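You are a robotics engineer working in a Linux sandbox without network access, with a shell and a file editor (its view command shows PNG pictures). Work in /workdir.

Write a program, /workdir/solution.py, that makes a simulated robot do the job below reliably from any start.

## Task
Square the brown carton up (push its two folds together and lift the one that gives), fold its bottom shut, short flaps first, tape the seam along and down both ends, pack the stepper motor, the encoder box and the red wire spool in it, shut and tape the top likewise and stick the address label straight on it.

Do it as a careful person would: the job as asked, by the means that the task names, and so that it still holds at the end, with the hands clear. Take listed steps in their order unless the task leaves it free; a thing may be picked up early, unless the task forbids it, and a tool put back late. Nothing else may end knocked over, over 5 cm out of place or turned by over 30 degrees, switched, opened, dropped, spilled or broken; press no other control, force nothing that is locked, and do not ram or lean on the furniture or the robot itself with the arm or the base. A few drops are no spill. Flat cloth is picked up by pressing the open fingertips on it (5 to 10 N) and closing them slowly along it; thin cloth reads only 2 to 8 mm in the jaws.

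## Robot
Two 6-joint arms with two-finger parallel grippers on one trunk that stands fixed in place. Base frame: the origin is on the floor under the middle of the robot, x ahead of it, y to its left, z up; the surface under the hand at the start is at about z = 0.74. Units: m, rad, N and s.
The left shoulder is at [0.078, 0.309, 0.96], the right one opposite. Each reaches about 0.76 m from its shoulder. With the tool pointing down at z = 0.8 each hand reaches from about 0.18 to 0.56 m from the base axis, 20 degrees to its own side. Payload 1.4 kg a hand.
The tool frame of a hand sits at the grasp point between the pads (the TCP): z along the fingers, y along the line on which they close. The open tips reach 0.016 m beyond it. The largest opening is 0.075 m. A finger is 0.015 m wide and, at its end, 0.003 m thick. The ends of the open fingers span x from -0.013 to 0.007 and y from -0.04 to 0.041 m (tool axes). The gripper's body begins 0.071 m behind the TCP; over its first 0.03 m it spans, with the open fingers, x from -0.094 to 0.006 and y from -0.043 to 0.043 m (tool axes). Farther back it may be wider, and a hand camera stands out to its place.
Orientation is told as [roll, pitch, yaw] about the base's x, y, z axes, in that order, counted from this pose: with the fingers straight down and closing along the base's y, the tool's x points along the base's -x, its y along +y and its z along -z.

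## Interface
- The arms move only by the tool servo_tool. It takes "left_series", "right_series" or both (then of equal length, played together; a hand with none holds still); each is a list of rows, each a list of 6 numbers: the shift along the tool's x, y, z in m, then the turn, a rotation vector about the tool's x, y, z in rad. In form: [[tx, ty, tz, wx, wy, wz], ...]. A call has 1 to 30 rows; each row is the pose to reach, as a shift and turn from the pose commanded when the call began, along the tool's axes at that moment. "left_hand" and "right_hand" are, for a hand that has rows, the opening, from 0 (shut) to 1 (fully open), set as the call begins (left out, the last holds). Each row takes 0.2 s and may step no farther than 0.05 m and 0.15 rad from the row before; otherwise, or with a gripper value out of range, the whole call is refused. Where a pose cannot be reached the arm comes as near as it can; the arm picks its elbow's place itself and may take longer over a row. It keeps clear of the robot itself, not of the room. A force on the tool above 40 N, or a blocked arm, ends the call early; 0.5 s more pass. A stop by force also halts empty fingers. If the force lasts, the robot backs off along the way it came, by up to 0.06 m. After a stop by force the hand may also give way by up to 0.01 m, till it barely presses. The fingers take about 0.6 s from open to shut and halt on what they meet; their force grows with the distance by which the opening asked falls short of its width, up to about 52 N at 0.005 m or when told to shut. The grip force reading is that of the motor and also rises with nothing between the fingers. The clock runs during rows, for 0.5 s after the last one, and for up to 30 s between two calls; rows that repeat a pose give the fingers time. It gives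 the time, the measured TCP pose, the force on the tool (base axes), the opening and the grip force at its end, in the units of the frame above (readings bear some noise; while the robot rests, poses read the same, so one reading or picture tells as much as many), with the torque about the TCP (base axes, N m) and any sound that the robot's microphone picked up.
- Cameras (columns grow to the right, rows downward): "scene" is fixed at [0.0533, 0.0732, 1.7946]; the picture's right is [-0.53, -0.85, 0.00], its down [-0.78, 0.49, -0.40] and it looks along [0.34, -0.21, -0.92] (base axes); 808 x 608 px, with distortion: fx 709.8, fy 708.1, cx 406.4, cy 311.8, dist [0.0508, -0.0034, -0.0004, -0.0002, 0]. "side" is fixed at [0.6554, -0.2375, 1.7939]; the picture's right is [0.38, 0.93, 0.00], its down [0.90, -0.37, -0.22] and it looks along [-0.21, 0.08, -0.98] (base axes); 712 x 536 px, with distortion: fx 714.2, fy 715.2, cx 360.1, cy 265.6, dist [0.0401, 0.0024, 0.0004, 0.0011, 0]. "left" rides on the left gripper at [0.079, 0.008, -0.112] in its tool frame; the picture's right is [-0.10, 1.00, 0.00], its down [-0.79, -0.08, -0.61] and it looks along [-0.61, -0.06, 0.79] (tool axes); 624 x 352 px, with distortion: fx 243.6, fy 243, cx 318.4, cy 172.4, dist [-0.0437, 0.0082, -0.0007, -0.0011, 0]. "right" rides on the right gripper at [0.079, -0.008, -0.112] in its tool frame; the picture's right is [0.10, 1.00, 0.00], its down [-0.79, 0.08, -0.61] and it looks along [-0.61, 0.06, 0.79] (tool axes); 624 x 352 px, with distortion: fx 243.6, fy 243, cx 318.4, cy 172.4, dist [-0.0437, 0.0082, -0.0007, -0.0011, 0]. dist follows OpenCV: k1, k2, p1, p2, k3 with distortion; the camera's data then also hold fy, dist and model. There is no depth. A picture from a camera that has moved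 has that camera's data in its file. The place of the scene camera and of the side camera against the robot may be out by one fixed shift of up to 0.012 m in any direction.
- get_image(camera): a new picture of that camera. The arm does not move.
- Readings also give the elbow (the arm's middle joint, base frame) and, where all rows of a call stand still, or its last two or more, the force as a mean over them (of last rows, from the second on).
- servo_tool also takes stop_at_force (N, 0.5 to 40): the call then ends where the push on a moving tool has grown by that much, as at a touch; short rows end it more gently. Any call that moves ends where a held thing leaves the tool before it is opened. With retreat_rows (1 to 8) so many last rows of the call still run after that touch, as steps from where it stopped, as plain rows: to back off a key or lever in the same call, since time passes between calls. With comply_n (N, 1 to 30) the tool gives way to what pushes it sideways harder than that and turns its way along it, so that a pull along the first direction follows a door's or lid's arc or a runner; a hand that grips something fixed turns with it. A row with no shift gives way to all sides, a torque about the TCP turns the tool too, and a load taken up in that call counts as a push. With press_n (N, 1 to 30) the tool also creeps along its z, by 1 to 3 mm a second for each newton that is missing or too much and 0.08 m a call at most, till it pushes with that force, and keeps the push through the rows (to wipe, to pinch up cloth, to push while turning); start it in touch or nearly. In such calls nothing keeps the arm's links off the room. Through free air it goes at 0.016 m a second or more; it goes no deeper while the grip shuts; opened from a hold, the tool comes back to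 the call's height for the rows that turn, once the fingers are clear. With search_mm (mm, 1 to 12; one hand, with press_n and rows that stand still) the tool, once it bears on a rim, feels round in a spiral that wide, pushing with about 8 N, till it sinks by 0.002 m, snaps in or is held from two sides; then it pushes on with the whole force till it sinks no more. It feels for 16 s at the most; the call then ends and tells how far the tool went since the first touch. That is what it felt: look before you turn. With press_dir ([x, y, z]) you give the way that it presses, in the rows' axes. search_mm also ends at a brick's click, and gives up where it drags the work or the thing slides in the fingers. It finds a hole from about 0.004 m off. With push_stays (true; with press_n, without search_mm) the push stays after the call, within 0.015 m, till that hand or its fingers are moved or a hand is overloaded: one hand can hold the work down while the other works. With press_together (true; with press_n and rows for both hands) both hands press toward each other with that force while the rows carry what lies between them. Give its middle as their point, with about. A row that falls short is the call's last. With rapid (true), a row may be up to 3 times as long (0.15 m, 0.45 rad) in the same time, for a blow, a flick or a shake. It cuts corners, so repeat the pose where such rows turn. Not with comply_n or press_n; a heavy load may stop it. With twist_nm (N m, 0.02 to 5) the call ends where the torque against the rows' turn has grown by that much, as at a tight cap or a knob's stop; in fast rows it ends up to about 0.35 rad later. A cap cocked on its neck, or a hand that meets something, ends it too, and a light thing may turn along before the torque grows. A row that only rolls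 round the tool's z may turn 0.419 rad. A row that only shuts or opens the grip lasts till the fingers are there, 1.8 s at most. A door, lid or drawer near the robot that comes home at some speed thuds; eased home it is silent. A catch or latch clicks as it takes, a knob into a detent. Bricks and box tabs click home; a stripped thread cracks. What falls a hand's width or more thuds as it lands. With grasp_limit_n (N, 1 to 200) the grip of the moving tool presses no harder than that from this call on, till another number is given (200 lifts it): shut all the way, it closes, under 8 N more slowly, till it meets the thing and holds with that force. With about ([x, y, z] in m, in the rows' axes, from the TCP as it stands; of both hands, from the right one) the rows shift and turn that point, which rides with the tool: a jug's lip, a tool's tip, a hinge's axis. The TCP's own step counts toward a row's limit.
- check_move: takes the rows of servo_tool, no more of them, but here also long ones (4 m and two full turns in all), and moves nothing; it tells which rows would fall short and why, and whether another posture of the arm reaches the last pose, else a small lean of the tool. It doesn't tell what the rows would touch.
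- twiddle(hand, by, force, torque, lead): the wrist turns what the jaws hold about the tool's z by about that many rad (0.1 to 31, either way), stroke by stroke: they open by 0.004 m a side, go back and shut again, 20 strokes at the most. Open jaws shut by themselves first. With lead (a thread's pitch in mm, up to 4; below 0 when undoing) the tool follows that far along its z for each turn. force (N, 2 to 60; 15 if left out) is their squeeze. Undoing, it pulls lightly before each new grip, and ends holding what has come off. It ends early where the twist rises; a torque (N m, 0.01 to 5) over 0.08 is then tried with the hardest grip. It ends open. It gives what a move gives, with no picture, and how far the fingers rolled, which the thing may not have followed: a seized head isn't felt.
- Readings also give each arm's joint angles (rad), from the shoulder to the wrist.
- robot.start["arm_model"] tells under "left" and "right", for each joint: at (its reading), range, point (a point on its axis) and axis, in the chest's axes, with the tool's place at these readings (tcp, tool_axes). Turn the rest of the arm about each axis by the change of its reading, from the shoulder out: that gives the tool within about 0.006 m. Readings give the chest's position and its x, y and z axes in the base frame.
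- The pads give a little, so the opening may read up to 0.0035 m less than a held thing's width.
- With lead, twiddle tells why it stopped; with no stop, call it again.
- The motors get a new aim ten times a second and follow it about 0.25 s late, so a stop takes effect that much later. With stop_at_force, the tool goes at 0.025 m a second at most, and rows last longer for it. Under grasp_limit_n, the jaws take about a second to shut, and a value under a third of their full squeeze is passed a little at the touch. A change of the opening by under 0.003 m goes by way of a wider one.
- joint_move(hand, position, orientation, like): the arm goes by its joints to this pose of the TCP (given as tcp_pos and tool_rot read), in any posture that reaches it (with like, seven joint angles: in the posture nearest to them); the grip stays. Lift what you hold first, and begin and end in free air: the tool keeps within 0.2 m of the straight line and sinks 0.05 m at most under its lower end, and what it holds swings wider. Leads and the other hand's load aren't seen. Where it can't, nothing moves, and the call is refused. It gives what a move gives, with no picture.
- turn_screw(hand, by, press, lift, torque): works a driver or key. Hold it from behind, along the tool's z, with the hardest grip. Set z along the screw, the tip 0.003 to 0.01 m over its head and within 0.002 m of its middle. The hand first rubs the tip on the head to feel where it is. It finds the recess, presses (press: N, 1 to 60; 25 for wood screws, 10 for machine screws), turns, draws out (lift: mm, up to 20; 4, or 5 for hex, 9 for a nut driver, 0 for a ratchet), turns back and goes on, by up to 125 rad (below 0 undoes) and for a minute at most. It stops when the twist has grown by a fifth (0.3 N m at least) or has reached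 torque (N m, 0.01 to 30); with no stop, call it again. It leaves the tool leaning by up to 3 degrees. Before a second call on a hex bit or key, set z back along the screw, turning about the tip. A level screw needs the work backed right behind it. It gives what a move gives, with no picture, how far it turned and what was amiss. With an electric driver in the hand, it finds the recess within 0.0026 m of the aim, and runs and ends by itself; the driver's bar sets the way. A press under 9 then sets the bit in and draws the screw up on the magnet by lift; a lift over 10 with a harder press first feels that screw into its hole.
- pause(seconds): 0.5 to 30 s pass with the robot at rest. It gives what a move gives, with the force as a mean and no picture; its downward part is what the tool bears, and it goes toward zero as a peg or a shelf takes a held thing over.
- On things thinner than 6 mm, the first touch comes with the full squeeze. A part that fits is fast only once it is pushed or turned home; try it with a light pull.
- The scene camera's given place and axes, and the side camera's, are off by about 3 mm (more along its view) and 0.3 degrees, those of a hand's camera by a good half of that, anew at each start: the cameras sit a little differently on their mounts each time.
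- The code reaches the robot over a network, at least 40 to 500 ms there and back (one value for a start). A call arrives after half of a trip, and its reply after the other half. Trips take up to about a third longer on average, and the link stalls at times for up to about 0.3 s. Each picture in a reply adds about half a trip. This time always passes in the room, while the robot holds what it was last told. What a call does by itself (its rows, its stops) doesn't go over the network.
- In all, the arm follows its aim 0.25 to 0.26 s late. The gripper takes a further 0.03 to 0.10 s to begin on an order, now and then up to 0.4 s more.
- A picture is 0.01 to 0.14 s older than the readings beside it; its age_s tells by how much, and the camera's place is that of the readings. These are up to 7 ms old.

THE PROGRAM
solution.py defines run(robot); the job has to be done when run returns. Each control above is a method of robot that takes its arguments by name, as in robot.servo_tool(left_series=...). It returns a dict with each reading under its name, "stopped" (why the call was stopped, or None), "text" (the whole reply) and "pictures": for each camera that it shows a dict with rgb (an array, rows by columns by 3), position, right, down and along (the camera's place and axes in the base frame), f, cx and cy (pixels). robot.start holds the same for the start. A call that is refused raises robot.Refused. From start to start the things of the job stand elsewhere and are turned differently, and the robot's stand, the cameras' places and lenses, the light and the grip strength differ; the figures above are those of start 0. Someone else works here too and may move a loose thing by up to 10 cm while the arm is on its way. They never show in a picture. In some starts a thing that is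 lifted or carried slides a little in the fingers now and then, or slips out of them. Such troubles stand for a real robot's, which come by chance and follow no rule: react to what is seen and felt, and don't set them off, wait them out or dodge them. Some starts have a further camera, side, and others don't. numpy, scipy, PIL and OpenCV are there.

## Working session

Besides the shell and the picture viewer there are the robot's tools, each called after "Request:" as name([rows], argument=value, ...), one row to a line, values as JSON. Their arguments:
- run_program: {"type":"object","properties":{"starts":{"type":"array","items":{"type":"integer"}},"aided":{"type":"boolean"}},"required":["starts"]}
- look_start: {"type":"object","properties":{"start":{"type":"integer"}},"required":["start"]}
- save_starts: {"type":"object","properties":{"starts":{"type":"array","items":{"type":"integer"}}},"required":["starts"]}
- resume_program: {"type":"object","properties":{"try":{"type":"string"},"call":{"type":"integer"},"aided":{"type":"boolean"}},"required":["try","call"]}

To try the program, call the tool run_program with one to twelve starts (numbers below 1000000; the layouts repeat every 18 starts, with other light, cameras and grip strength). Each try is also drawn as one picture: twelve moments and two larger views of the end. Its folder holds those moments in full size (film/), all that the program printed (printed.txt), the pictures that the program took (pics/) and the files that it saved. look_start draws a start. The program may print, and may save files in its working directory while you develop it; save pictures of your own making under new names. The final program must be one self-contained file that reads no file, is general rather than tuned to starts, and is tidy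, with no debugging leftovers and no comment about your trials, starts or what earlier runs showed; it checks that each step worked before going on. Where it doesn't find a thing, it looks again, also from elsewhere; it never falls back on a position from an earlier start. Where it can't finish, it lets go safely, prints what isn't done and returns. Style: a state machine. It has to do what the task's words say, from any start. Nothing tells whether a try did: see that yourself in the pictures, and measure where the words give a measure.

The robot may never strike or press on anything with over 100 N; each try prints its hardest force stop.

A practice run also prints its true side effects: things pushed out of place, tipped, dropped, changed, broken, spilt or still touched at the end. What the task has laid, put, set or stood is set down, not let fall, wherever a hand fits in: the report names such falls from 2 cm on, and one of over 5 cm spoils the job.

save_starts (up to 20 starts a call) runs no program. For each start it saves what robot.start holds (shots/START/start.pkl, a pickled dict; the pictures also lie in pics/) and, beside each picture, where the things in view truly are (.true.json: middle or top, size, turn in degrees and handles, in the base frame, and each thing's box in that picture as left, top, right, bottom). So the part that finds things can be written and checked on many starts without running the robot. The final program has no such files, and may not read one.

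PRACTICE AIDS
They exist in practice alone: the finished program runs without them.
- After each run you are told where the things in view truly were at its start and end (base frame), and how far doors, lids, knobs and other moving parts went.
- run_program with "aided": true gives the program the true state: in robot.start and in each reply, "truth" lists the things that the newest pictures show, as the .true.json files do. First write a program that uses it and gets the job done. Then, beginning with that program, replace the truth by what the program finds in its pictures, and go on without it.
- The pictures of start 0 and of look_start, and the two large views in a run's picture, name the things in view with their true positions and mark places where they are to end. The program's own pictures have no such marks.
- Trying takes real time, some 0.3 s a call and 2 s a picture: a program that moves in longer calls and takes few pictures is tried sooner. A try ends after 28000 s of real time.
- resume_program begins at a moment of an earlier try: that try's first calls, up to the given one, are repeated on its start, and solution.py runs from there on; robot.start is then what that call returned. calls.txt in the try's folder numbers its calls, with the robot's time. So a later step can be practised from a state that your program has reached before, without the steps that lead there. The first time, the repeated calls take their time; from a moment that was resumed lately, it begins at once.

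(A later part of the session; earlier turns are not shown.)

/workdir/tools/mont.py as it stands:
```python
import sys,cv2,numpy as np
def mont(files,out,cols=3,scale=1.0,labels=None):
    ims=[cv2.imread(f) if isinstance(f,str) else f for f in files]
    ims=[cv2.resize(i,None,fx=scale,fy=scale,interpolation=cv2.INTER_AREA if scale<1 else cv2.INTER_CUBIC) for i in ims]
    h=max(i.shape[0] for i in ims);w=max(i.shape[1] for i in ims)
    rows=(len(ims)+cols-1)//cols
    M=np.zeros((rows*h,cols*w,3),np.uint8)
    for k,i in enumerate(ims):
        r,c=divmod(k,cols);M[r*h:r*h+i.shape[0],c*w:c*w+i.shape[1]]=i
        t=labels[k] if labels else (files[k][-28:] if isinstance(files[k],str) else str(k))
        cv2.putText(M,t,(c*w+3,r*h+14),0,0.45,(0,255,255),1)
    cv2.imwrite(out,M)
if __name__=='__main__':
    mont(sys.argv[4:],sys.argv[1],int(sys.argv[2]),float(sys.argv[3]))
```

View /workdir/v/a.png

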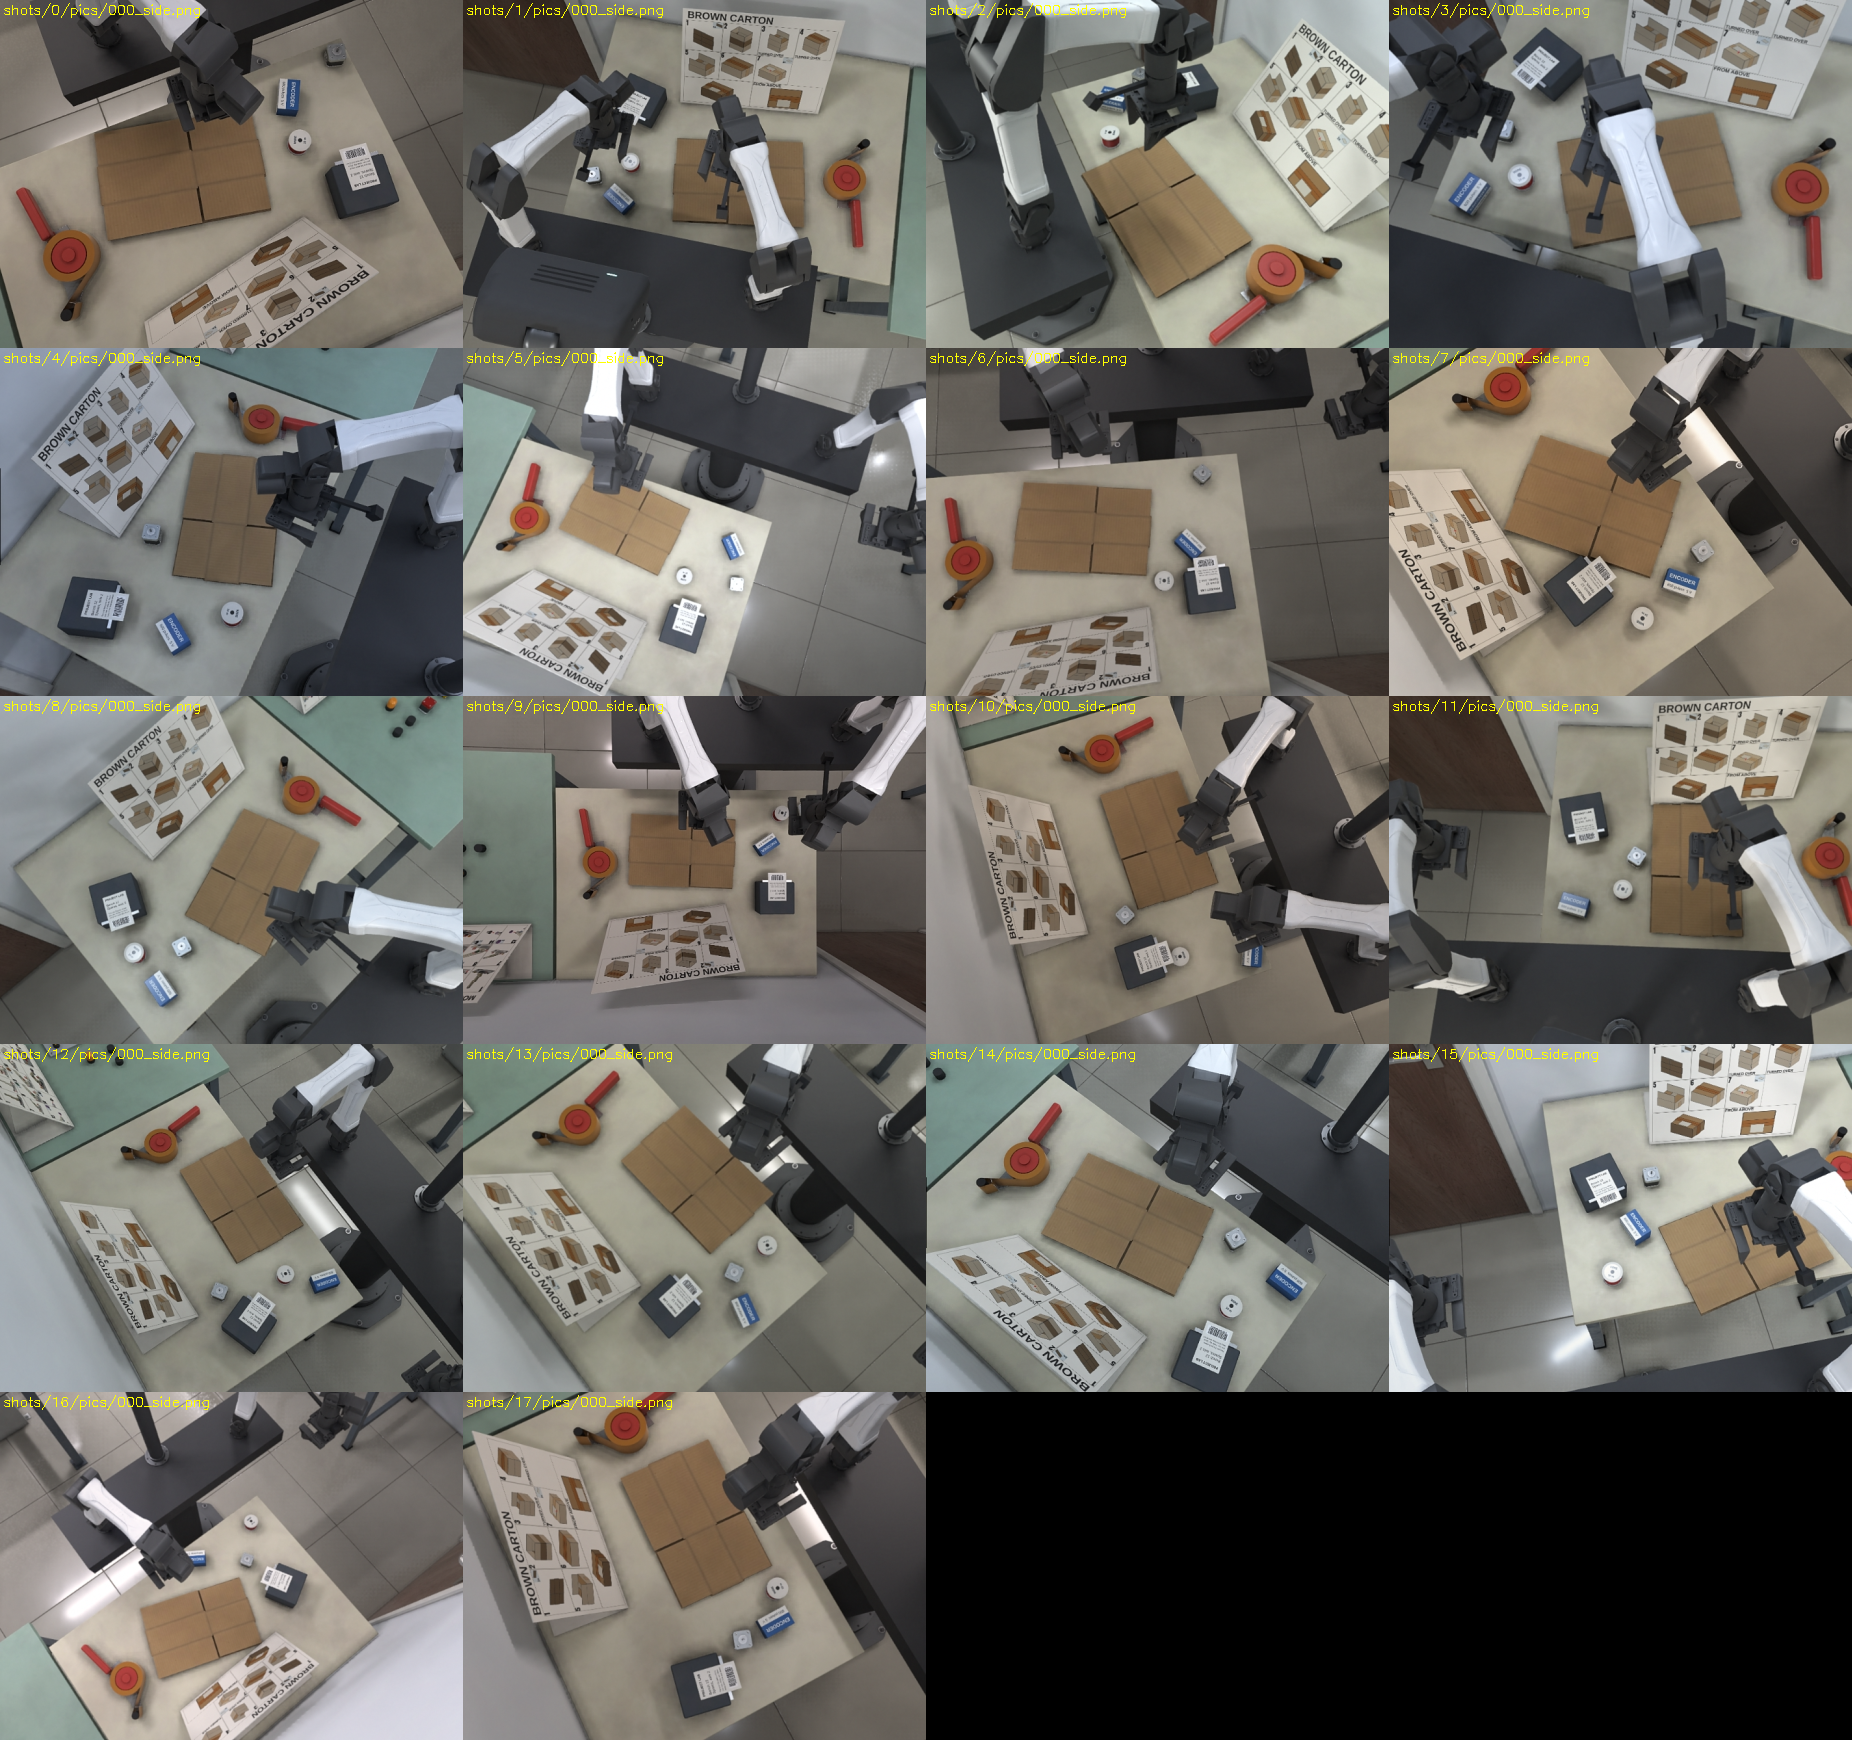

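View /workdir/v/b.png

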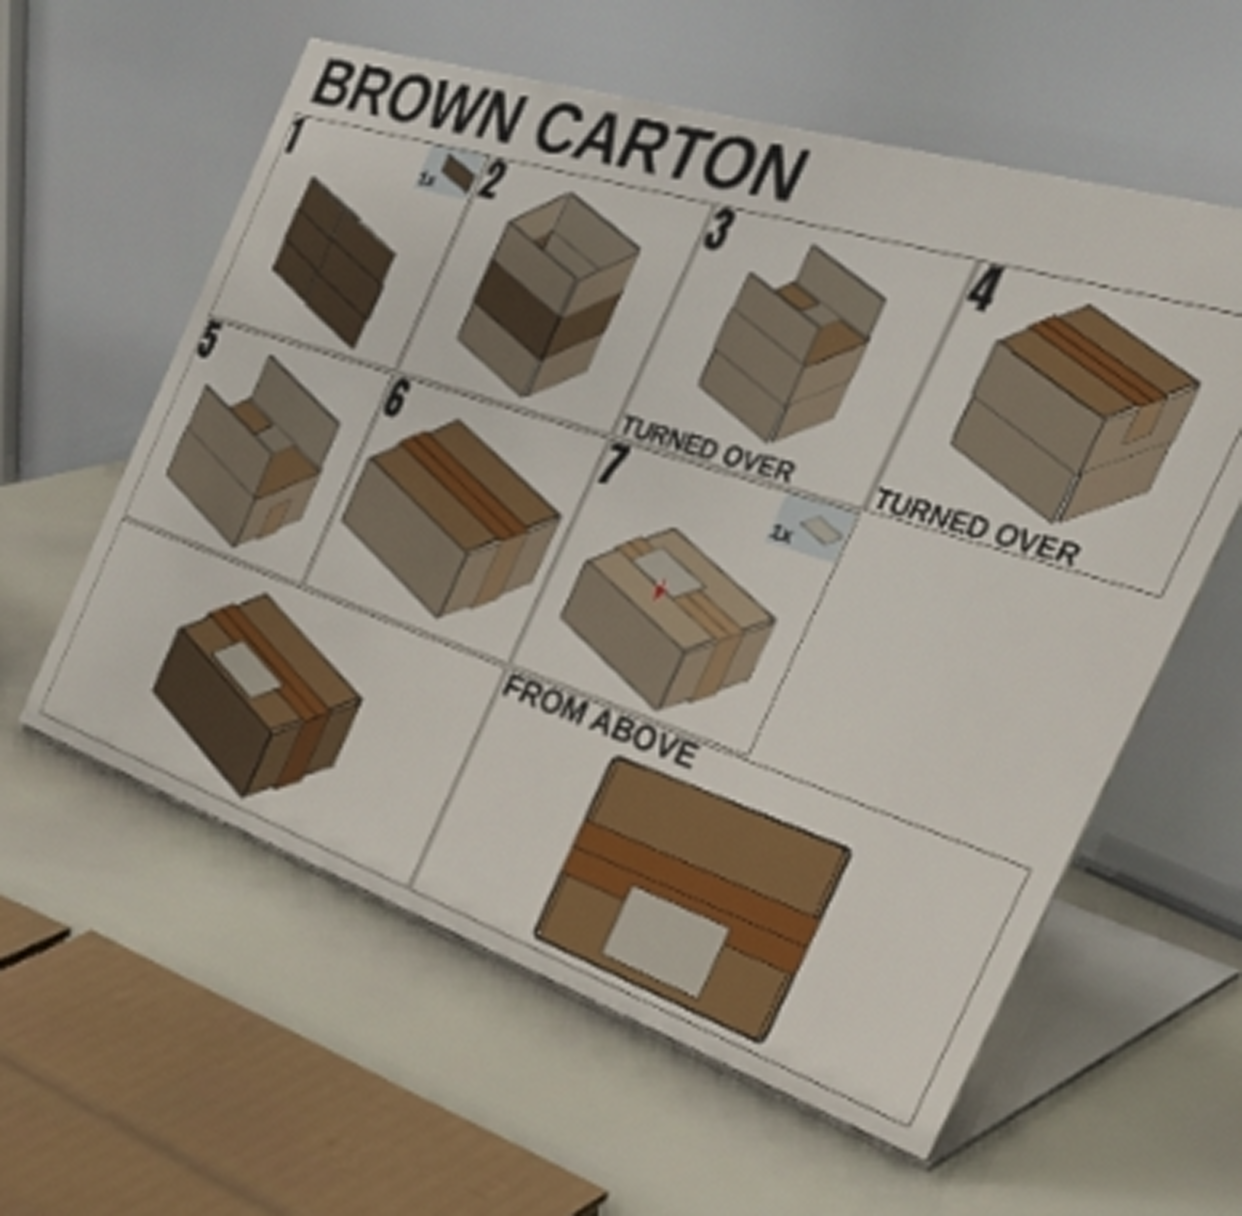

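```bash
cd /workdir; cat > tools/lay.py <<'EOF'
import json,glob,pickle,sys,numpy as np
np.set_printoptions(precision=3,suppress=True)
def truth(s):
    T={}
    for f in glob.glob(f'shots/{s}/pics/*.true.json'):
        for t in json.load(open(f))['things']: T[t['name']]=t
    return T
if __name__=='__main__':
  names=set()
  for s in range(18):
    T=truth(s);names|=set(T)
    d=pickle.load(open(f'shots/{s}/start.pkl','rb'))
    def f(n):
        t=T.get(n)
        if not t: return '---'
        return '%.3f %.3f %4d'%(t['centre'][0],t['centre'][1],t.get('yaw',0))
    print(s,'carton',f('brown carton'),T['brown carton']['centre'][2],T['brown carton']['size'][:2],'|mot',f('stepper motor'),'|enc',f('encoder box'),'|sp',f('red wire spool'),'|feed',f('label feeder'),'|leaf',f('carton leaflet'))
    print('     scene',d['pictures']['scene']['position'],round(d['pictures']['scene']['f']),'side',d['pictures']['side']['position'] if 'side' in d['pictures'] else None,'chest',d['chest position'], 'bw',T['brown carton back wall']['now'] if 'brown carton back wall' in T else None)
  print(names)
  for s in range(18):
    T=truth(s)
    for n in T:
        if 'tape' in n or 'gun' in n: print(s,T[n])
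EOF
python3 tools/lay.py
```

```text
0 carton 0.403 -0.182 -102 0.742 [0.22, 0.091] |mot 0.262 0.188  -16 |enc 0.319 0.038  -28 |sp 0.429 0.018  152 |feed 0.576 0.099  -97 |leaf 0.723 -0.229  -79
     scene [0.053 0.073 1.795] 710 side [ 0.655 -0.237  1.794] chest [-0.0002, 0.0, 0.9599] bw 178.0
1 carton 0.359 -0.122  -81 0.742 [0.22, 0.091] |mot 0.300 0.215 -160 |enc 0.247 0.125   59 |sp 0.359 0.117  -27 |feed 0.545 0.131 -104 |leaf ---
     scene [ 0.005 -0.803  1.189] 822 side [ 0.021 -0.147  2.068] chest [-0.0, -0.0001, 0.9599] bw 178.0Traceback (most recent call last):
  File "/workdir/tools/lay.py", line 17, in <module>
    print(s,'carton',f('brown carton'),T['brown carton']['centre'][2],T['brown carton']['size'][:2],'|mot',f('stepper motor'),'|enc',f('encoder box'),'|sp',f('red wire spool'),'|feed',f('label feeder'),'|leaf',f('carton leaflet'))
                                       ~^^^^^^^^^^^^^^^^
KeyError: 'brown carton'
```

```bash
cd /workdir; cat > tools/lay.py <<'EOF'
import json,glob,pickle,sys,numpy as np
np.set_printoptions(precision=3,suppress=True)
def truth(s):
    T={}
    for f in glob.glob(f'shots/{s}/pics/*.true.json'):
        for t in json.load(open(f))['things']: T[t['name']]=t
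    return T
if __name__=='__main__':
  names=set()
  for s in range(18):
    T=truth(s);names|=set(T)
    d=pickle.load(open(f'shots/{s}/start.pkl','rb'))
    def f(n):
        t=T.get(n)
        if not t: return '---'
        return '%.3f %.3f %4d'%(t['centre'][0],t['centre'][1],t.get('yaw',0))
    bw=T['brown carton back wall'];lw=T['brown carton left wall']
    print(s,'carton',f('brown carton'),'bw',bw['pivot'],bw['axis'][:2],'lw',lw['pivot'],'|mot',f('stepper motor'),'|enc',f('encoder box'),'|sp',f('red wire spool'),'|feed',f('label feeder'),'|leaf',f('carton leaflet'))
    print('     scene',d['pictures']['scene']['position'],round(d['pictures']['scene']['f']),'side',d['pictures']['side']['position'] if 'side' in d['pictures'] else None,'chest',d['chest position'])
  print(names)
  for s in range(18):
    T=truth(s)
    for n in T:
        if 'tape' in n or 'gun' in n: print(s,T[n])
EOF
python3 tools/lay.py
```

```text
0 carton 0.403 -0.182 -102 bw [0.349, -0.446, 0.749] [-0.98, 0.2] lw [0.393, -0.23, 0.749] |mot 0.262 0.188  -16 |enc 0.319 0.038  -28 |sp 0.429 0.018  152 |feed 0.576 0.099  -97 |leaf 0.723 -0.229  -79
     scene [0.053 0.073 1.795] 710 side [ 0.655 -0.237  1.794] chest [-0.0002, 0.0, 0.9599]
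1 carton 0.359 -0.122  -81 bw [0.4, -0.389, 0.749] [-0.99, -0.15] lw [0.366, -0.172, 0.749] |mot 0.300 0.215 -160 |enc 0.247 0.125   59 |sp 0.359 0.117  -27 |feed 0.545 0.131 -104 |leaf ---
     scene [ 0.005 -0.803  1.189] 822 side [ 0.021 -0.147  2.068] chest [-0.0, -0.0001, 0.9599]
2 carton --- bw [0.365, -0.472, 0.749] [-0.99, -0.11] lw [0.341, -0.253, 0.749] |mot 0.481 0.156  -58 |enc 0.371 0.098  -42 |sp 0.310 -0.034 -121 |feed --- |leaf ---
     scene [ 0.17  -0.064  1.871] 610 side [ 0.129 -0.744  1.537] chest [0.0, 0.0001, 0.9601]
3 carton 0.387 -0.095  -64 bw [0.506, -0.337, 0.749] [-0.9, -0.44] lw [0.409, -0.14, 0.749] |mot 0.440 0.177 -176 |enc 0.278 0.196  -15 |sp 0.344 0.103  -45 |feed --- |leaf ---
     scene [ 0.038 -0.866  1.143] 822 side [ 0.105 -0.201  1.753] chest [-0.0, 0.0, 0.9602]
4 carton 0.503 -0.122  -71 bw [0.593, -0.377, 0.749] [-0.94, -0.33] lw [0.52, -0.169, 0.749] |mot 0.682 -0.048  -71 |enc 0.506 0.149  149 |sp 0.405 0.048  105 |feed --- |leaf ---
     scene [-0.079 -1.075  1.273] 822 side [0.28  0.301 1.785] chest [0.0003, 0.0, 0.96]
5 carton 0.480 -0.173  -96 bw [0.451, -0.442, 0.749] [-0.99, 0.11] lw [0.474, -0.223, 0.749] |mot 0.556 0.174 -166 |enc 0.445 0.126 -138 |sp 0.588 0.006  -85 |feed --- |leaf ---
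     scene [0.104 0.848 1.065] 822 side [0.582 0.045 1.859] chest [-0.0, 0.0001, 0.9602]
6 carton 0.468 -0.158  -98 bw [0.431, -0.425, 0.749] [-0.99, 0.14] lw [0.461, -0.207, 0.749] |mot 0.332 0.115   41 |enc 0.535 0.058 -140 |sp 0.627 -0.021   -4 |feed --- |leaf ---
     scene [-0.653 -1.208  1.429] 822 side [ 0.717 -0.035  1.847] chest [-0.0001, -0.0, 0.9601]
7 carton 0.463 -0.170  -53 bw [0.625, -0.386, 0.749] [-0.8, -0.6] lw [0.493, -0.21, 0.749] |mot 0.362 0.009  -91 |enc 0.448 0.041  127 |sp 0.569 0.056  -63 |feed --- |leaf ---
     scene [ 0.284 -0.92   1.206] 706 side [0.586 0.004 1.874] chest [-0.0001, -0.0001, 0.9598]
8 carton 0.511 -0.137  -70 bw [0.603, -0.391, 0.749] [-0.94, -0.34] lw [0.528, -0.184, 0.749] |mot 0.525 0.070  166 |enc 0.482 0.178   -6 |sp 0.599 0.172 -170 |feed --- |leaf ---
     scene [ 0.287 -1.208  1.321] 822 side [0.3   0.087 1.851] chest [-0.0, -0.0, 0.9599]
9 carton 0.445 -0.132  -93 bw [0.432, -0.402, 0.749] [-1.0, 0.05] lw [0.442, -0.182, 0.749] |mot 0.292 0.220  103 |enc 0.417 0.087  -56 |sp 0.305 0.139  -20 |feed --- |leaf ---
     scene [-0.04  -1.205  1.143] 822 side [ 0.493 -0.205  1.793] chest [-0.0, -0.0, 0.96]
10 carton 0.450 -0.110  -90 bw [0.45, -0.38, 0.749] [-1.0, 0.0] lw [0.45, -0.16, 0.749] |mot 0.615 0.005  -65 |enc 0.308 0.220   65 |sp 0.505 0.165   92 |feed --- |leaf ---
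     scene [-0.049 -1.126  1.213] 822 side [0.583 0.207 2.1  ] chest [0.0001, 0.0, 0.9601]
11 carton 0.315 -0.195    0 bw [0.585, -0.198, 0.749] [-0.01, -1.0] lw [0.365, -0.196, 0.749] |mot 0.415 -0.026   58 |enc 0.273 0.139 -104 |sp 0.320 0.009  -23 |feed --- |leaf ---
     scene [ 0.197 -0.927  1.13 ] 822 side [0.088 0.    1.845] chest [-0.0, 0.0001, 0.9598]
12 carton 0.402 -0.271  -92 bw [0.394, -0.541, 0.749] [-1.0, 0.03] lw [0.401, -0.321, 0.749] |mot 0.625 -0.117  -54 |enc 0.340 0.026  -14 |sp 0.429 -0.054   79 |feed --- |leaf ---
     scene [0.235 0.159 1.816] 435 side [0.75  0.164 2.148] chest [0.0001, -0.0, 0.9599]
13 carton 0.411 -0.183  -87 bw [0.427, -0.452, 0.749] [-1.0, -0.06] lw [0.414, -0.233, 0.749] |mot 0.516 0.013  -65 |enc 0.559 0.105   74 |sp 0.399 0.015  -20 |feed --- |leaf ---
     scene [-0.288 -1.094  1.35 ] 822 side [0.647 0.022 1.896] chest [0.0, -0.0, 0.9601]
14 carton 0.404 -0.212  -76 bw [0.47, -0.474, 0.749] [-0.97, -0.24] lw [0.416, -0.261, 0.749] |mot 0.295 -0.048 -112 |enc 0.304 0.111  -91 |sp 0.437 0.042   90 |feed --- |leaf ---
     scene [-0.021 -0.841  1.236] 822 side [ 0.655 -0.001  1.816] chest [0.0, 0.0001, 0.9599]
15 carton 0.423 -0.207  -78 bw [0.478, -0.471, 0.749] [-0.98, -0.2] lw [0.433, -0.255, 0.749] |mot 0.668 -0.087   89 |enc 0.528 -0.014 -158 |sp 0.417 0.067 -119 |feed --- |leaf ---
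     scene [ 0.184 -0.957  1.082] 651 side [0.1   0.107 1.813] chest [0.0001, 0.0001, 0.96]
16 carton 0.563 -0.174 -110 bw [0.472, -0.428, 0.749] [-0.94, 0.34] lw [0.546, -0.221, 0.749] |mot 0.453 0.028  120 |enc 0.330 -0.117 -124 |sp 0.346 0.133   93 |feed --- |leaf ---
     scene [0.262 0.074 1.838] 701 side [ 0.747 -0.263  2.175] chest [0.0002, 0.0, 0.9602]
17 carton 0.433 -0.271  -92 bw [0.424, -0.541, 0.749] [-1.0, 0.04] lw [0.431, -0.321, 0.749] |mot 0.468 -0.033  161 |enc 0.378 -0.033    1 |sp 0.334 -0.102  -93 |feed --- |leaf ---
     scene [-0.229 -1.238  1.249] 822 side [ 0.582 -0.047  1.897] chest [0.0, -0.0001, 0.9601]
{'brown carton back bottom flap', 'brown carton right bottom flap', 'label feeder', 'brown carton left top flap', 'red wire spool', 'brown carton inside', 'brown carton left wall', 'brown carton front top flap', 'stepper motor', 'red tape gun', 'brown carton right wall', 'brown carton', 'brown carton front bottom flap', 'brown carton back top flap', 'carton leaflet', 'address label', 'brown carton back wall', 'encoder box', 'brown carton right top flap', 'brown carton left bottom flap'}
16 {'name': 'red tape gun', 'centre': [0.494, -0.561, 0.769], 'size': [0.307, 0.125, 0.058], 'yaw': 10.0, 'tilt': 0, 'foot_top_z': [0.74, 0.798], 'handles': [[0.405, -0.594, 0.769]]}
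```

```bash
cd /workdir; python3 -c "
import sys;sys.path.insert(0,'tools')
from lay import *
for s in (10,16):
  T=truth(s)
  for n,t in T.items():
    t.pop('box',None); print(s,' '.join(str(k)+'='+str(v) for k,v in t.items()))
" | grep -v -E "^16.*(flap|wall)"; python3 - <<'EOF'
import cv2,sys
sys.path.insert(0,'/workdir/tools')
from mont import mont
def c(f,x0,y0,x1,y1):
    i=cv2.imread('/workdir/shots/'+f)[y0:y1,x0:x1]; s=700/max(i.shape[:2]); return cv2.resize(i,None,fx=s,fy=s,interpolation=cv2.INTER_CUBIC)
mont([c('8/pics/000_scene.png',380,430,680,590),c('9/pics/000_scene.png',410,420,680,590),c('13/pics/000_scene.png',600,400,780,550),c('14/pics/000_side.png',60,80,230,250),c('3/pics/000_side.png',540,190,712,440),c('5/pics/000_scene.png',360,300,560,380)],'/workdir/v/a.png',3)
EOF
```

```text
10 name=brown carton centre=[0.45, -0.11, 0.742] size=[0.22, 0.091, 0.004] yaw=-90.0 tilt=0 foot_top_z=[0.74, 0.743]
10 name=stepper motor centre=[0.615, 0.005, 0.77] size=[0.042, 0.042, 0.06] yaw=-65.0 tilt=0 foot_top_z=[0.74, 0.8]
10 name=brown carton inside top=[0.41, -0.11, 0.823] size=[0.208, 0.148] yaw=-90.0
10 name=encoder box centre=[0.308, 0.22, 0.762] size=[0.075, 0.048, 0.045] yaw=65.0 tilt=0 foot_top_z=[0.74, 0.785]
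10 name=red wire spool centre=[0.505, 0.165, 0.759] size=[0.052, 0.052, 0.038] yaw=92.0 tilt=0 foot_top_z=[0.74, 0.778]
10 name=address label centre=[0.575, 0.145, 0.815] size=[0.062, 0.095, 0.0] yaw=-90.0 tilt=0 foot_top_z=[0.814, 0.816]
10 name=brown carton left bottom flap centre=[0.368, -0.08, 0.748] handles=[[0.335, -0.105, 0.749]] moves=turns axis=[0.0, -1.0, 0.03] pivot=[0.408, -0.08, 0.748] now=0.0 shut_open=[90.0, 0.0]
10 name=brown carton front bottom flap centre=[0.364, -0.11, 0.742] handles=[[0.331, -0.074, 0.742]] moves=turns axis=[0.0, 1.0, 0.0] pivot=[0.404, -0.11, 0.742] now=0.0 shut_open=[90.0, 0.0]
10 name=brown carton left wall centre=[0.45, -0.08, 0.748] moves=turns axis=[-1.0, 0.0, 0.0] pivot=[0.45, -0.16, 0.749] now=2.0 shut_open=[90.0, 0.0]
10 name=brown carton back bottom flap centre=[0.364, -0.27, 0.751] handles=[[0.332, -0.305, 0.751]] moves=turns axis=[0.0, -1.0, 0.0] pivot=[0.404, -0.27, 0.751] now=0.0 shut_open=[90.0, 0.0]
10 name=brown carton right bottom flap centre=[0.368, -0.3, 0.745] handles=[[0.335, -0.274, 0.744]] moves=turns axis=[0.0, 1.0, -0.03] pivot=[0.408, -0.3, 0.745] now=-0.0 shut_open=[90.0, 0.0]
10 name=brown carton back wall centre=[0.45, -0.27, 0.751] moves=turns axis=[-1.0, 0.0, 0.0] pivot=[0.45, -0.38, 0.749] now=178.0 shut_open=[90.0, 0.0]
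10 name=brown carton left top flap centre=[0.532, -0.08, 0.748] handles=[[0.565, -0.08, 0.748]] moves=turns axis=[0.0, 1.0, -0.03] pivot=[0.492, -0.08, 0.748] now=0.0 shut_open=[90.0, 0.0]
10 name=brown carton front top flap centre=[0.536, -0.11, 0.742] handles=[[0.569, -0.11, 0.742]] moves=turns axis=[0.0, -1.0, 0.0] pivot=[0.496, -0.11, 0.742] now=0.0 shut_open=[90.0, 0.0]
10 name=brown carton right wall centre=[0.45, -0.3, 0.745] moves=turns axis=[-1.0, 0.0, 0.0] pivot=[0.45, -0.22, 0.743] now=2.0 shut_open=[90.0, 0.0]
10 name=brown carton back top flap centre=[0.536, -0.27, 0.751] handles=[[0.569, -0.27, 0.751]] moves=turns axis=[0.0, 1.0, 0.0] pivot=[0.496, -0.27, 0.751] now=0.0 shut_open=[90.0, 0.0]
16 name=brown carton centre=[0.563, -0.174, 0.742] size=[0.22, 0.091, 0.004] yaw=-110.0 tilt=0 foot_top_z=[0.74, 0.743]
16 name=stepper motor centre=[0.453, 0.028, 0.77] size=[0.042, 0.042, 0.06] yaw=120.0 tilt=0 foot_top_z=[0.74, 0.8]
16 name=brown carton inside top=[0.526, -0.161, 0.823] size=[0.208, 0.148] yaw=-110.0
16 name=encoder box centre=[0.33, -0.117, 0.762] size=[0.075, 0.048, 0.045] yaw=-124.0 tilt=0 foot_top_z=[0.74, 0.785]
16 name=red wire spool centre=[0.346, 0.133, 0.759] size=[0.052, 0.052, 0.038] yaw=93.0 tilt=0 foot_top_z=[0.74, 0.778]
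16 name=address label centre=[0.58, 0.056, 0.815] size=[0.062, 0.095, 0.0] yaw=-61.0 tilt=0 foot_top_z=[0.814, 0.816]
16 name=red tape gun centre=[0.494, -0.561, 0.769] size=[0.307, 0.125, 0.058] yaw=10.0 tilt=0 foot_top_z=[0.74, 0.798] handles=[[0.405, -0.594, 0.769]]
```

View /workdir/v/a.png

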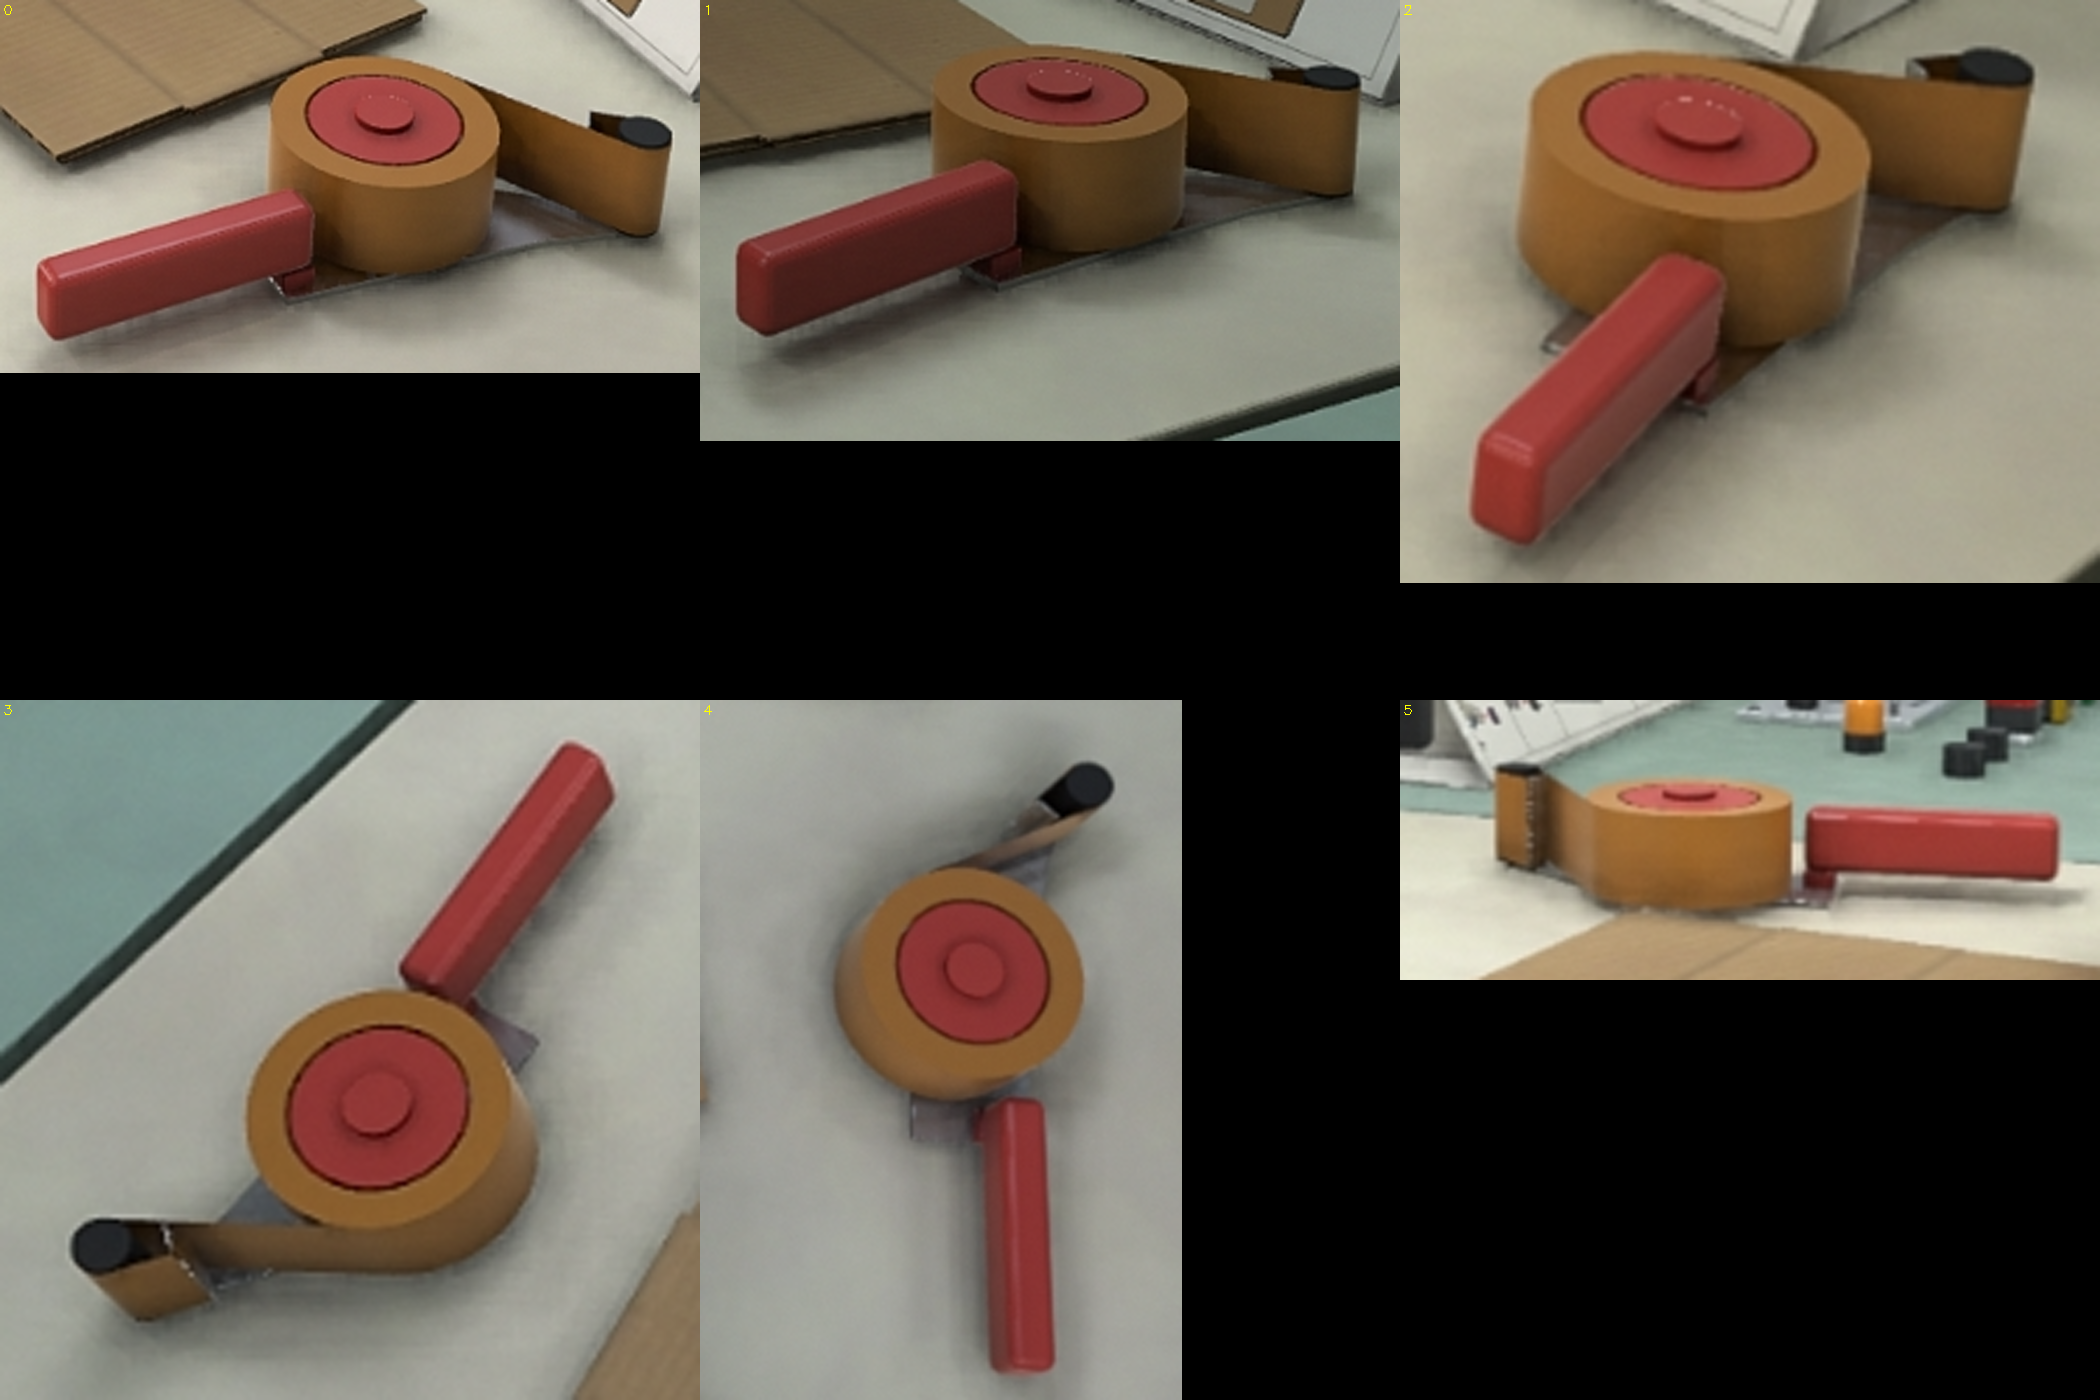

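```bash
cd /workdir; mkdir -p src exp; cat > src/base0.py <<'EOF'
import math, time, json, pickle
import numpy as np
import cv2
from scipy.spatial.transform import Rotation as Rot
np.set_printoptions(precision=4, suppress=True, linewidth=200)

R_DOWN = np.diag([-1.0, 1.0, -1.0])
EX, EY, EZ = np.eye(3)
def V(*a): return np.array(a, float)
def unit(v):
    v = np.asarray(v, float); return v / np.linalg.norm(v)
def rv(w): return Rot.from_rotvec(w).as_matrix()
def logR(R): return Rot.from_matrix(R).as_rotvec()
def rpy2R(a): return Rot.from_euler('xyz', a).as_matrix() @ R_DOWN
def R2rpy(R): return Rot.from_matrix(R @ R_DOWN).as_euler('xyz')
def T_(p, R=np.eye(3)):
    T = np.eye(4); T[:3, :3] = R; T[:3, 3] = p; return T
def inv(T): return T_(-T[:3, :3].T @ T[:3, 3], T[:3, :3].T)
def Rz(a): return rv([0, 0, a])
def Ry(a): return rv([0, a, 0])
def Rx(a): return rv([a, 0, 0])
def axesR(z, y):
    z = unit(z); y = unit(y - z * (z @ y)); return np.column_stack([np.cross(y, z), y, z])
rad = math.radians
deg = math.degrees

class Arm:
    IDX = [0, 1, 3, 4, 5, 6]
    def __init__(self, start, side):
        m = start['arm_model'][side]
        self.chest = T_(start['chest position'], np.array(start['chest axes']).T)
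        self.q0 = np.array(m['at'])[self.IDX]
        self.lo, self.hi = np.array(m['range'])[self.IDX].T
        self.pt = np.array(m['point'])[self.IDX]
        self.ax = np.array([unit(a) for a in np.array(m['axis'])[self.IDX]])
        U, _, Vt = np.linalg.svd(np.array(m['tool_axes']).T)
        self.tool0 = T_(m['tcp'], U @ Vt)
        self.K = np.array([[[0, -a[2], a[1]], [a[2], 0, -a[0]], [-a[1], a[0], 0]] for a in self.ax])
        self.K2 = self.K @ self.K
    def chain(self, q):
        d = np.asarray(q) - self.q0
        Rs = np.eye(3) + np.sin(d)[:, None, None] * self.K + (1 - np.cos(d))[:, None, None] * self.K2
        R, p = self.chest[:3, :3], self.chest[:3, 3]
        pts, axs = np.empty((6, 3)), np.empty((6, 3))
        for i in range(6):
            pts[i] = R @ self.pt[i] + p; axs[i] = R @ self.ax[i]
            R = R @ Rs[i]; p = pts[i] - R @ self.pt[i]
        return T_(p, R) @ self.tool0, pts, axs
    def fk(self, q): return self.chain(q)[0]
    def jac(self, q):
        T, pts, axs = self.chain(q)
        return T, np.vstack([np.cross(axs, T[:3, 3] - pts).T, axs.T])
    def ik(self, T, q, iters=40):
        q = np.array(q, float)
        for _ in range(iters):
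            F, J = self.jac(q)
            e = np.r_[T[:3, 3] - F[:3, 3], 0.2 * cv2.Rodrigues(T[:3, :3] @ F[:3, :3].T)[0].ravel()]
            if np.linalg.norm(e) < 1e-4: break
            J[3:] *= 0.2
            dq = np.linalg.solve(J.T @ J + 1e-4 * np.eye(6), J.T @ e)
            q = np.clip(q + dq * min(1, 0.5 / np.abs(dq).max()), self.lo, self.hi)
        return q, np.linalg.norm(e)

def interp(A, B, dp, dr):
    w = logR(A[:3, :3].T @ B[:3, :3]); d = B[:3, 3] - A[:3, 3]
    n = max(1, math.ceil(max(np.linalg.norm(d) / dp, np.linalg.norm(w) / dr) - 1e-9))
    return [T_(A[:3, 3] + d * k / n, A[:3, :3] @ rv(w * k / n)) for k in range(1, n + 1)]

class Bot:
    def __init__(self, robot, cmd=None):
        self.robot = robot; self.last = robot.start
        st = robot.start
        if 'arm_model' in st: self.arm = {s: Arm(st, s) for s in ('left', 'right')}
        self.cmd = cmd or {s: self.pose(s) for s in ('left', 'right')}
        self.n = 0
    def pose(self, s): return T_(self.last[s + '_tcp_pos'], rpy2R(self.last[s + '_tool_rot']))
    def q(self, s): return np.array(self.last[s + '_joint angles'])[Arm.IDX]
    def note(self, r, what=''):
        self.last = r; self.n += 1
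        return r
    def show(self, tag='', sides=('left', 'right')):
        r = self.last
        for s in sides:
            P = self.pose(s); C = self.cmd[s]
            print('#%d %s t=%.1f %s p=%s e=%s er=%s F=%s M=%s gap=%.4f g=%.0f %s' % (self.n, tag, r['t'], s[0], P[:3, 3], np.round((P[:3, 3] - C[:3, 3]) * 1e3, 1), np.round(np.degrees(logR(P[:3, :3] @ C[:3, :3].T)), 1), r[s + '_force'], r[s + '_torque'], r[s + '_finger_gap'], r[s + '_grip_force'], r['stopped'] or ''))
    def play(self, paths, grips={}, **kw):
        n = max(len(p) for p in paths.values())
        paths = {s: list(p) + [p[-1]] * (n - len(p)) for s, p in paths.items()}
        for k in range(0, n, 30):
            args = dict(kw)
            for s, p in paths.items():
                I = inv(self.cmd[s])
                args[s + '_series'] = [[float(x) for x in np.r_[(I @ T)[:3, 3], logR((I @ T)[:3, :3])]] for T in p[k:k + 30]]
                if s in grips: args[s + '_hand'] = grips[s]
            r = self.note(self.robot.servo_tool(**args))
            for s, p in paths.items(): self.cmd[s] = p[k:k + 30][-1]
            if r['stopped']:
                for s in paths: self.cmd[s] = self.pose(s)
                break
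        return r
    def path(self, s, ways, dp=0.035, dr=0.12):
        if isinstance(ways, np.ndarray): ways = [ways]
        out = []; A = self.cmd[s]
        for B in ways: out += interp(A, B, dp, dr); A = B
        return out
    def go(self, dp=0.035, dr=0.12, grips={}, left=None, right=None, **kw):
        paths = {s: self.path(s, w, dp, dr) for s, w in (('left', left), ('right', right)) if w is not None}
        return self.play(paths, grips, **kw)
    def grip(self, s, g, rows=4, **kw): return self.play({s: [self.cmd[s]] * rows}, {s: g}, **kw)
    def pic(self, cam):
        r = self.robot.get_image(camera=cam); self.n += 1
        self.truth = {t['name']: t for t in r.get('truth', [])} if isinstance(r.get('truth'), list) else r.get('truth')
        return r['pictures'][cam]
EOF
cat > exp/e1.py <<'EOF'
def run(robot):
    b = Bot(robot)
    print([k for k in robot.start.keys()])
    print(robot.start.get('truth'))
    b.show('start')
    t0=time.time()
    r = b.go(right=T_([0.40,-0.58,0.93], R_DOWN))
    print(time.time()-t0)
    print(r['text']); print(r.keys(), list(r['pictures']))
    b.show('moved')
    t0=time.time()
    r=robot.get_image(camera='right'); print(r['text'][:1500]); print(r.keys()); print(time.time()-t0)
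    b.pic('side')
    b.go(right=T_([0.48,-0.58,0.86], R_DOWN)); b.show('2'); b.pic('right')
    b.go(right=T_([0.52,-0.55,0.85], R_DOWN)); b.show('3'); b.pic('right')
    b.go(right=T_([0.48,-0.50,0.84], Rz(-1.0)@R_DOWN)); b.show('4'); b.pic('right')
    b.go(right=T_([0.40,-0.3,0.95], R_DOWN), left=T_([0.45,0.14,0.9],R_DOWN)); b.show('5'); b.pic('left');b.pic('right');b.pic('side');b.pic('scene')
    r=robot.check_move(right_series=[[-0.3,0,0,0,0,0]]); print(r['text']); print(r.keys())
EOF
cat > mk.sh <<'EOF'
#!/bin/bash
cd /workdir; cat "$@" > solution.py; python3 -m py_compile solution.py && echo built
EOF
chmod +x mk.sh; ./mk.sh src/base0.py exp/e1.py
```

```text
built
```

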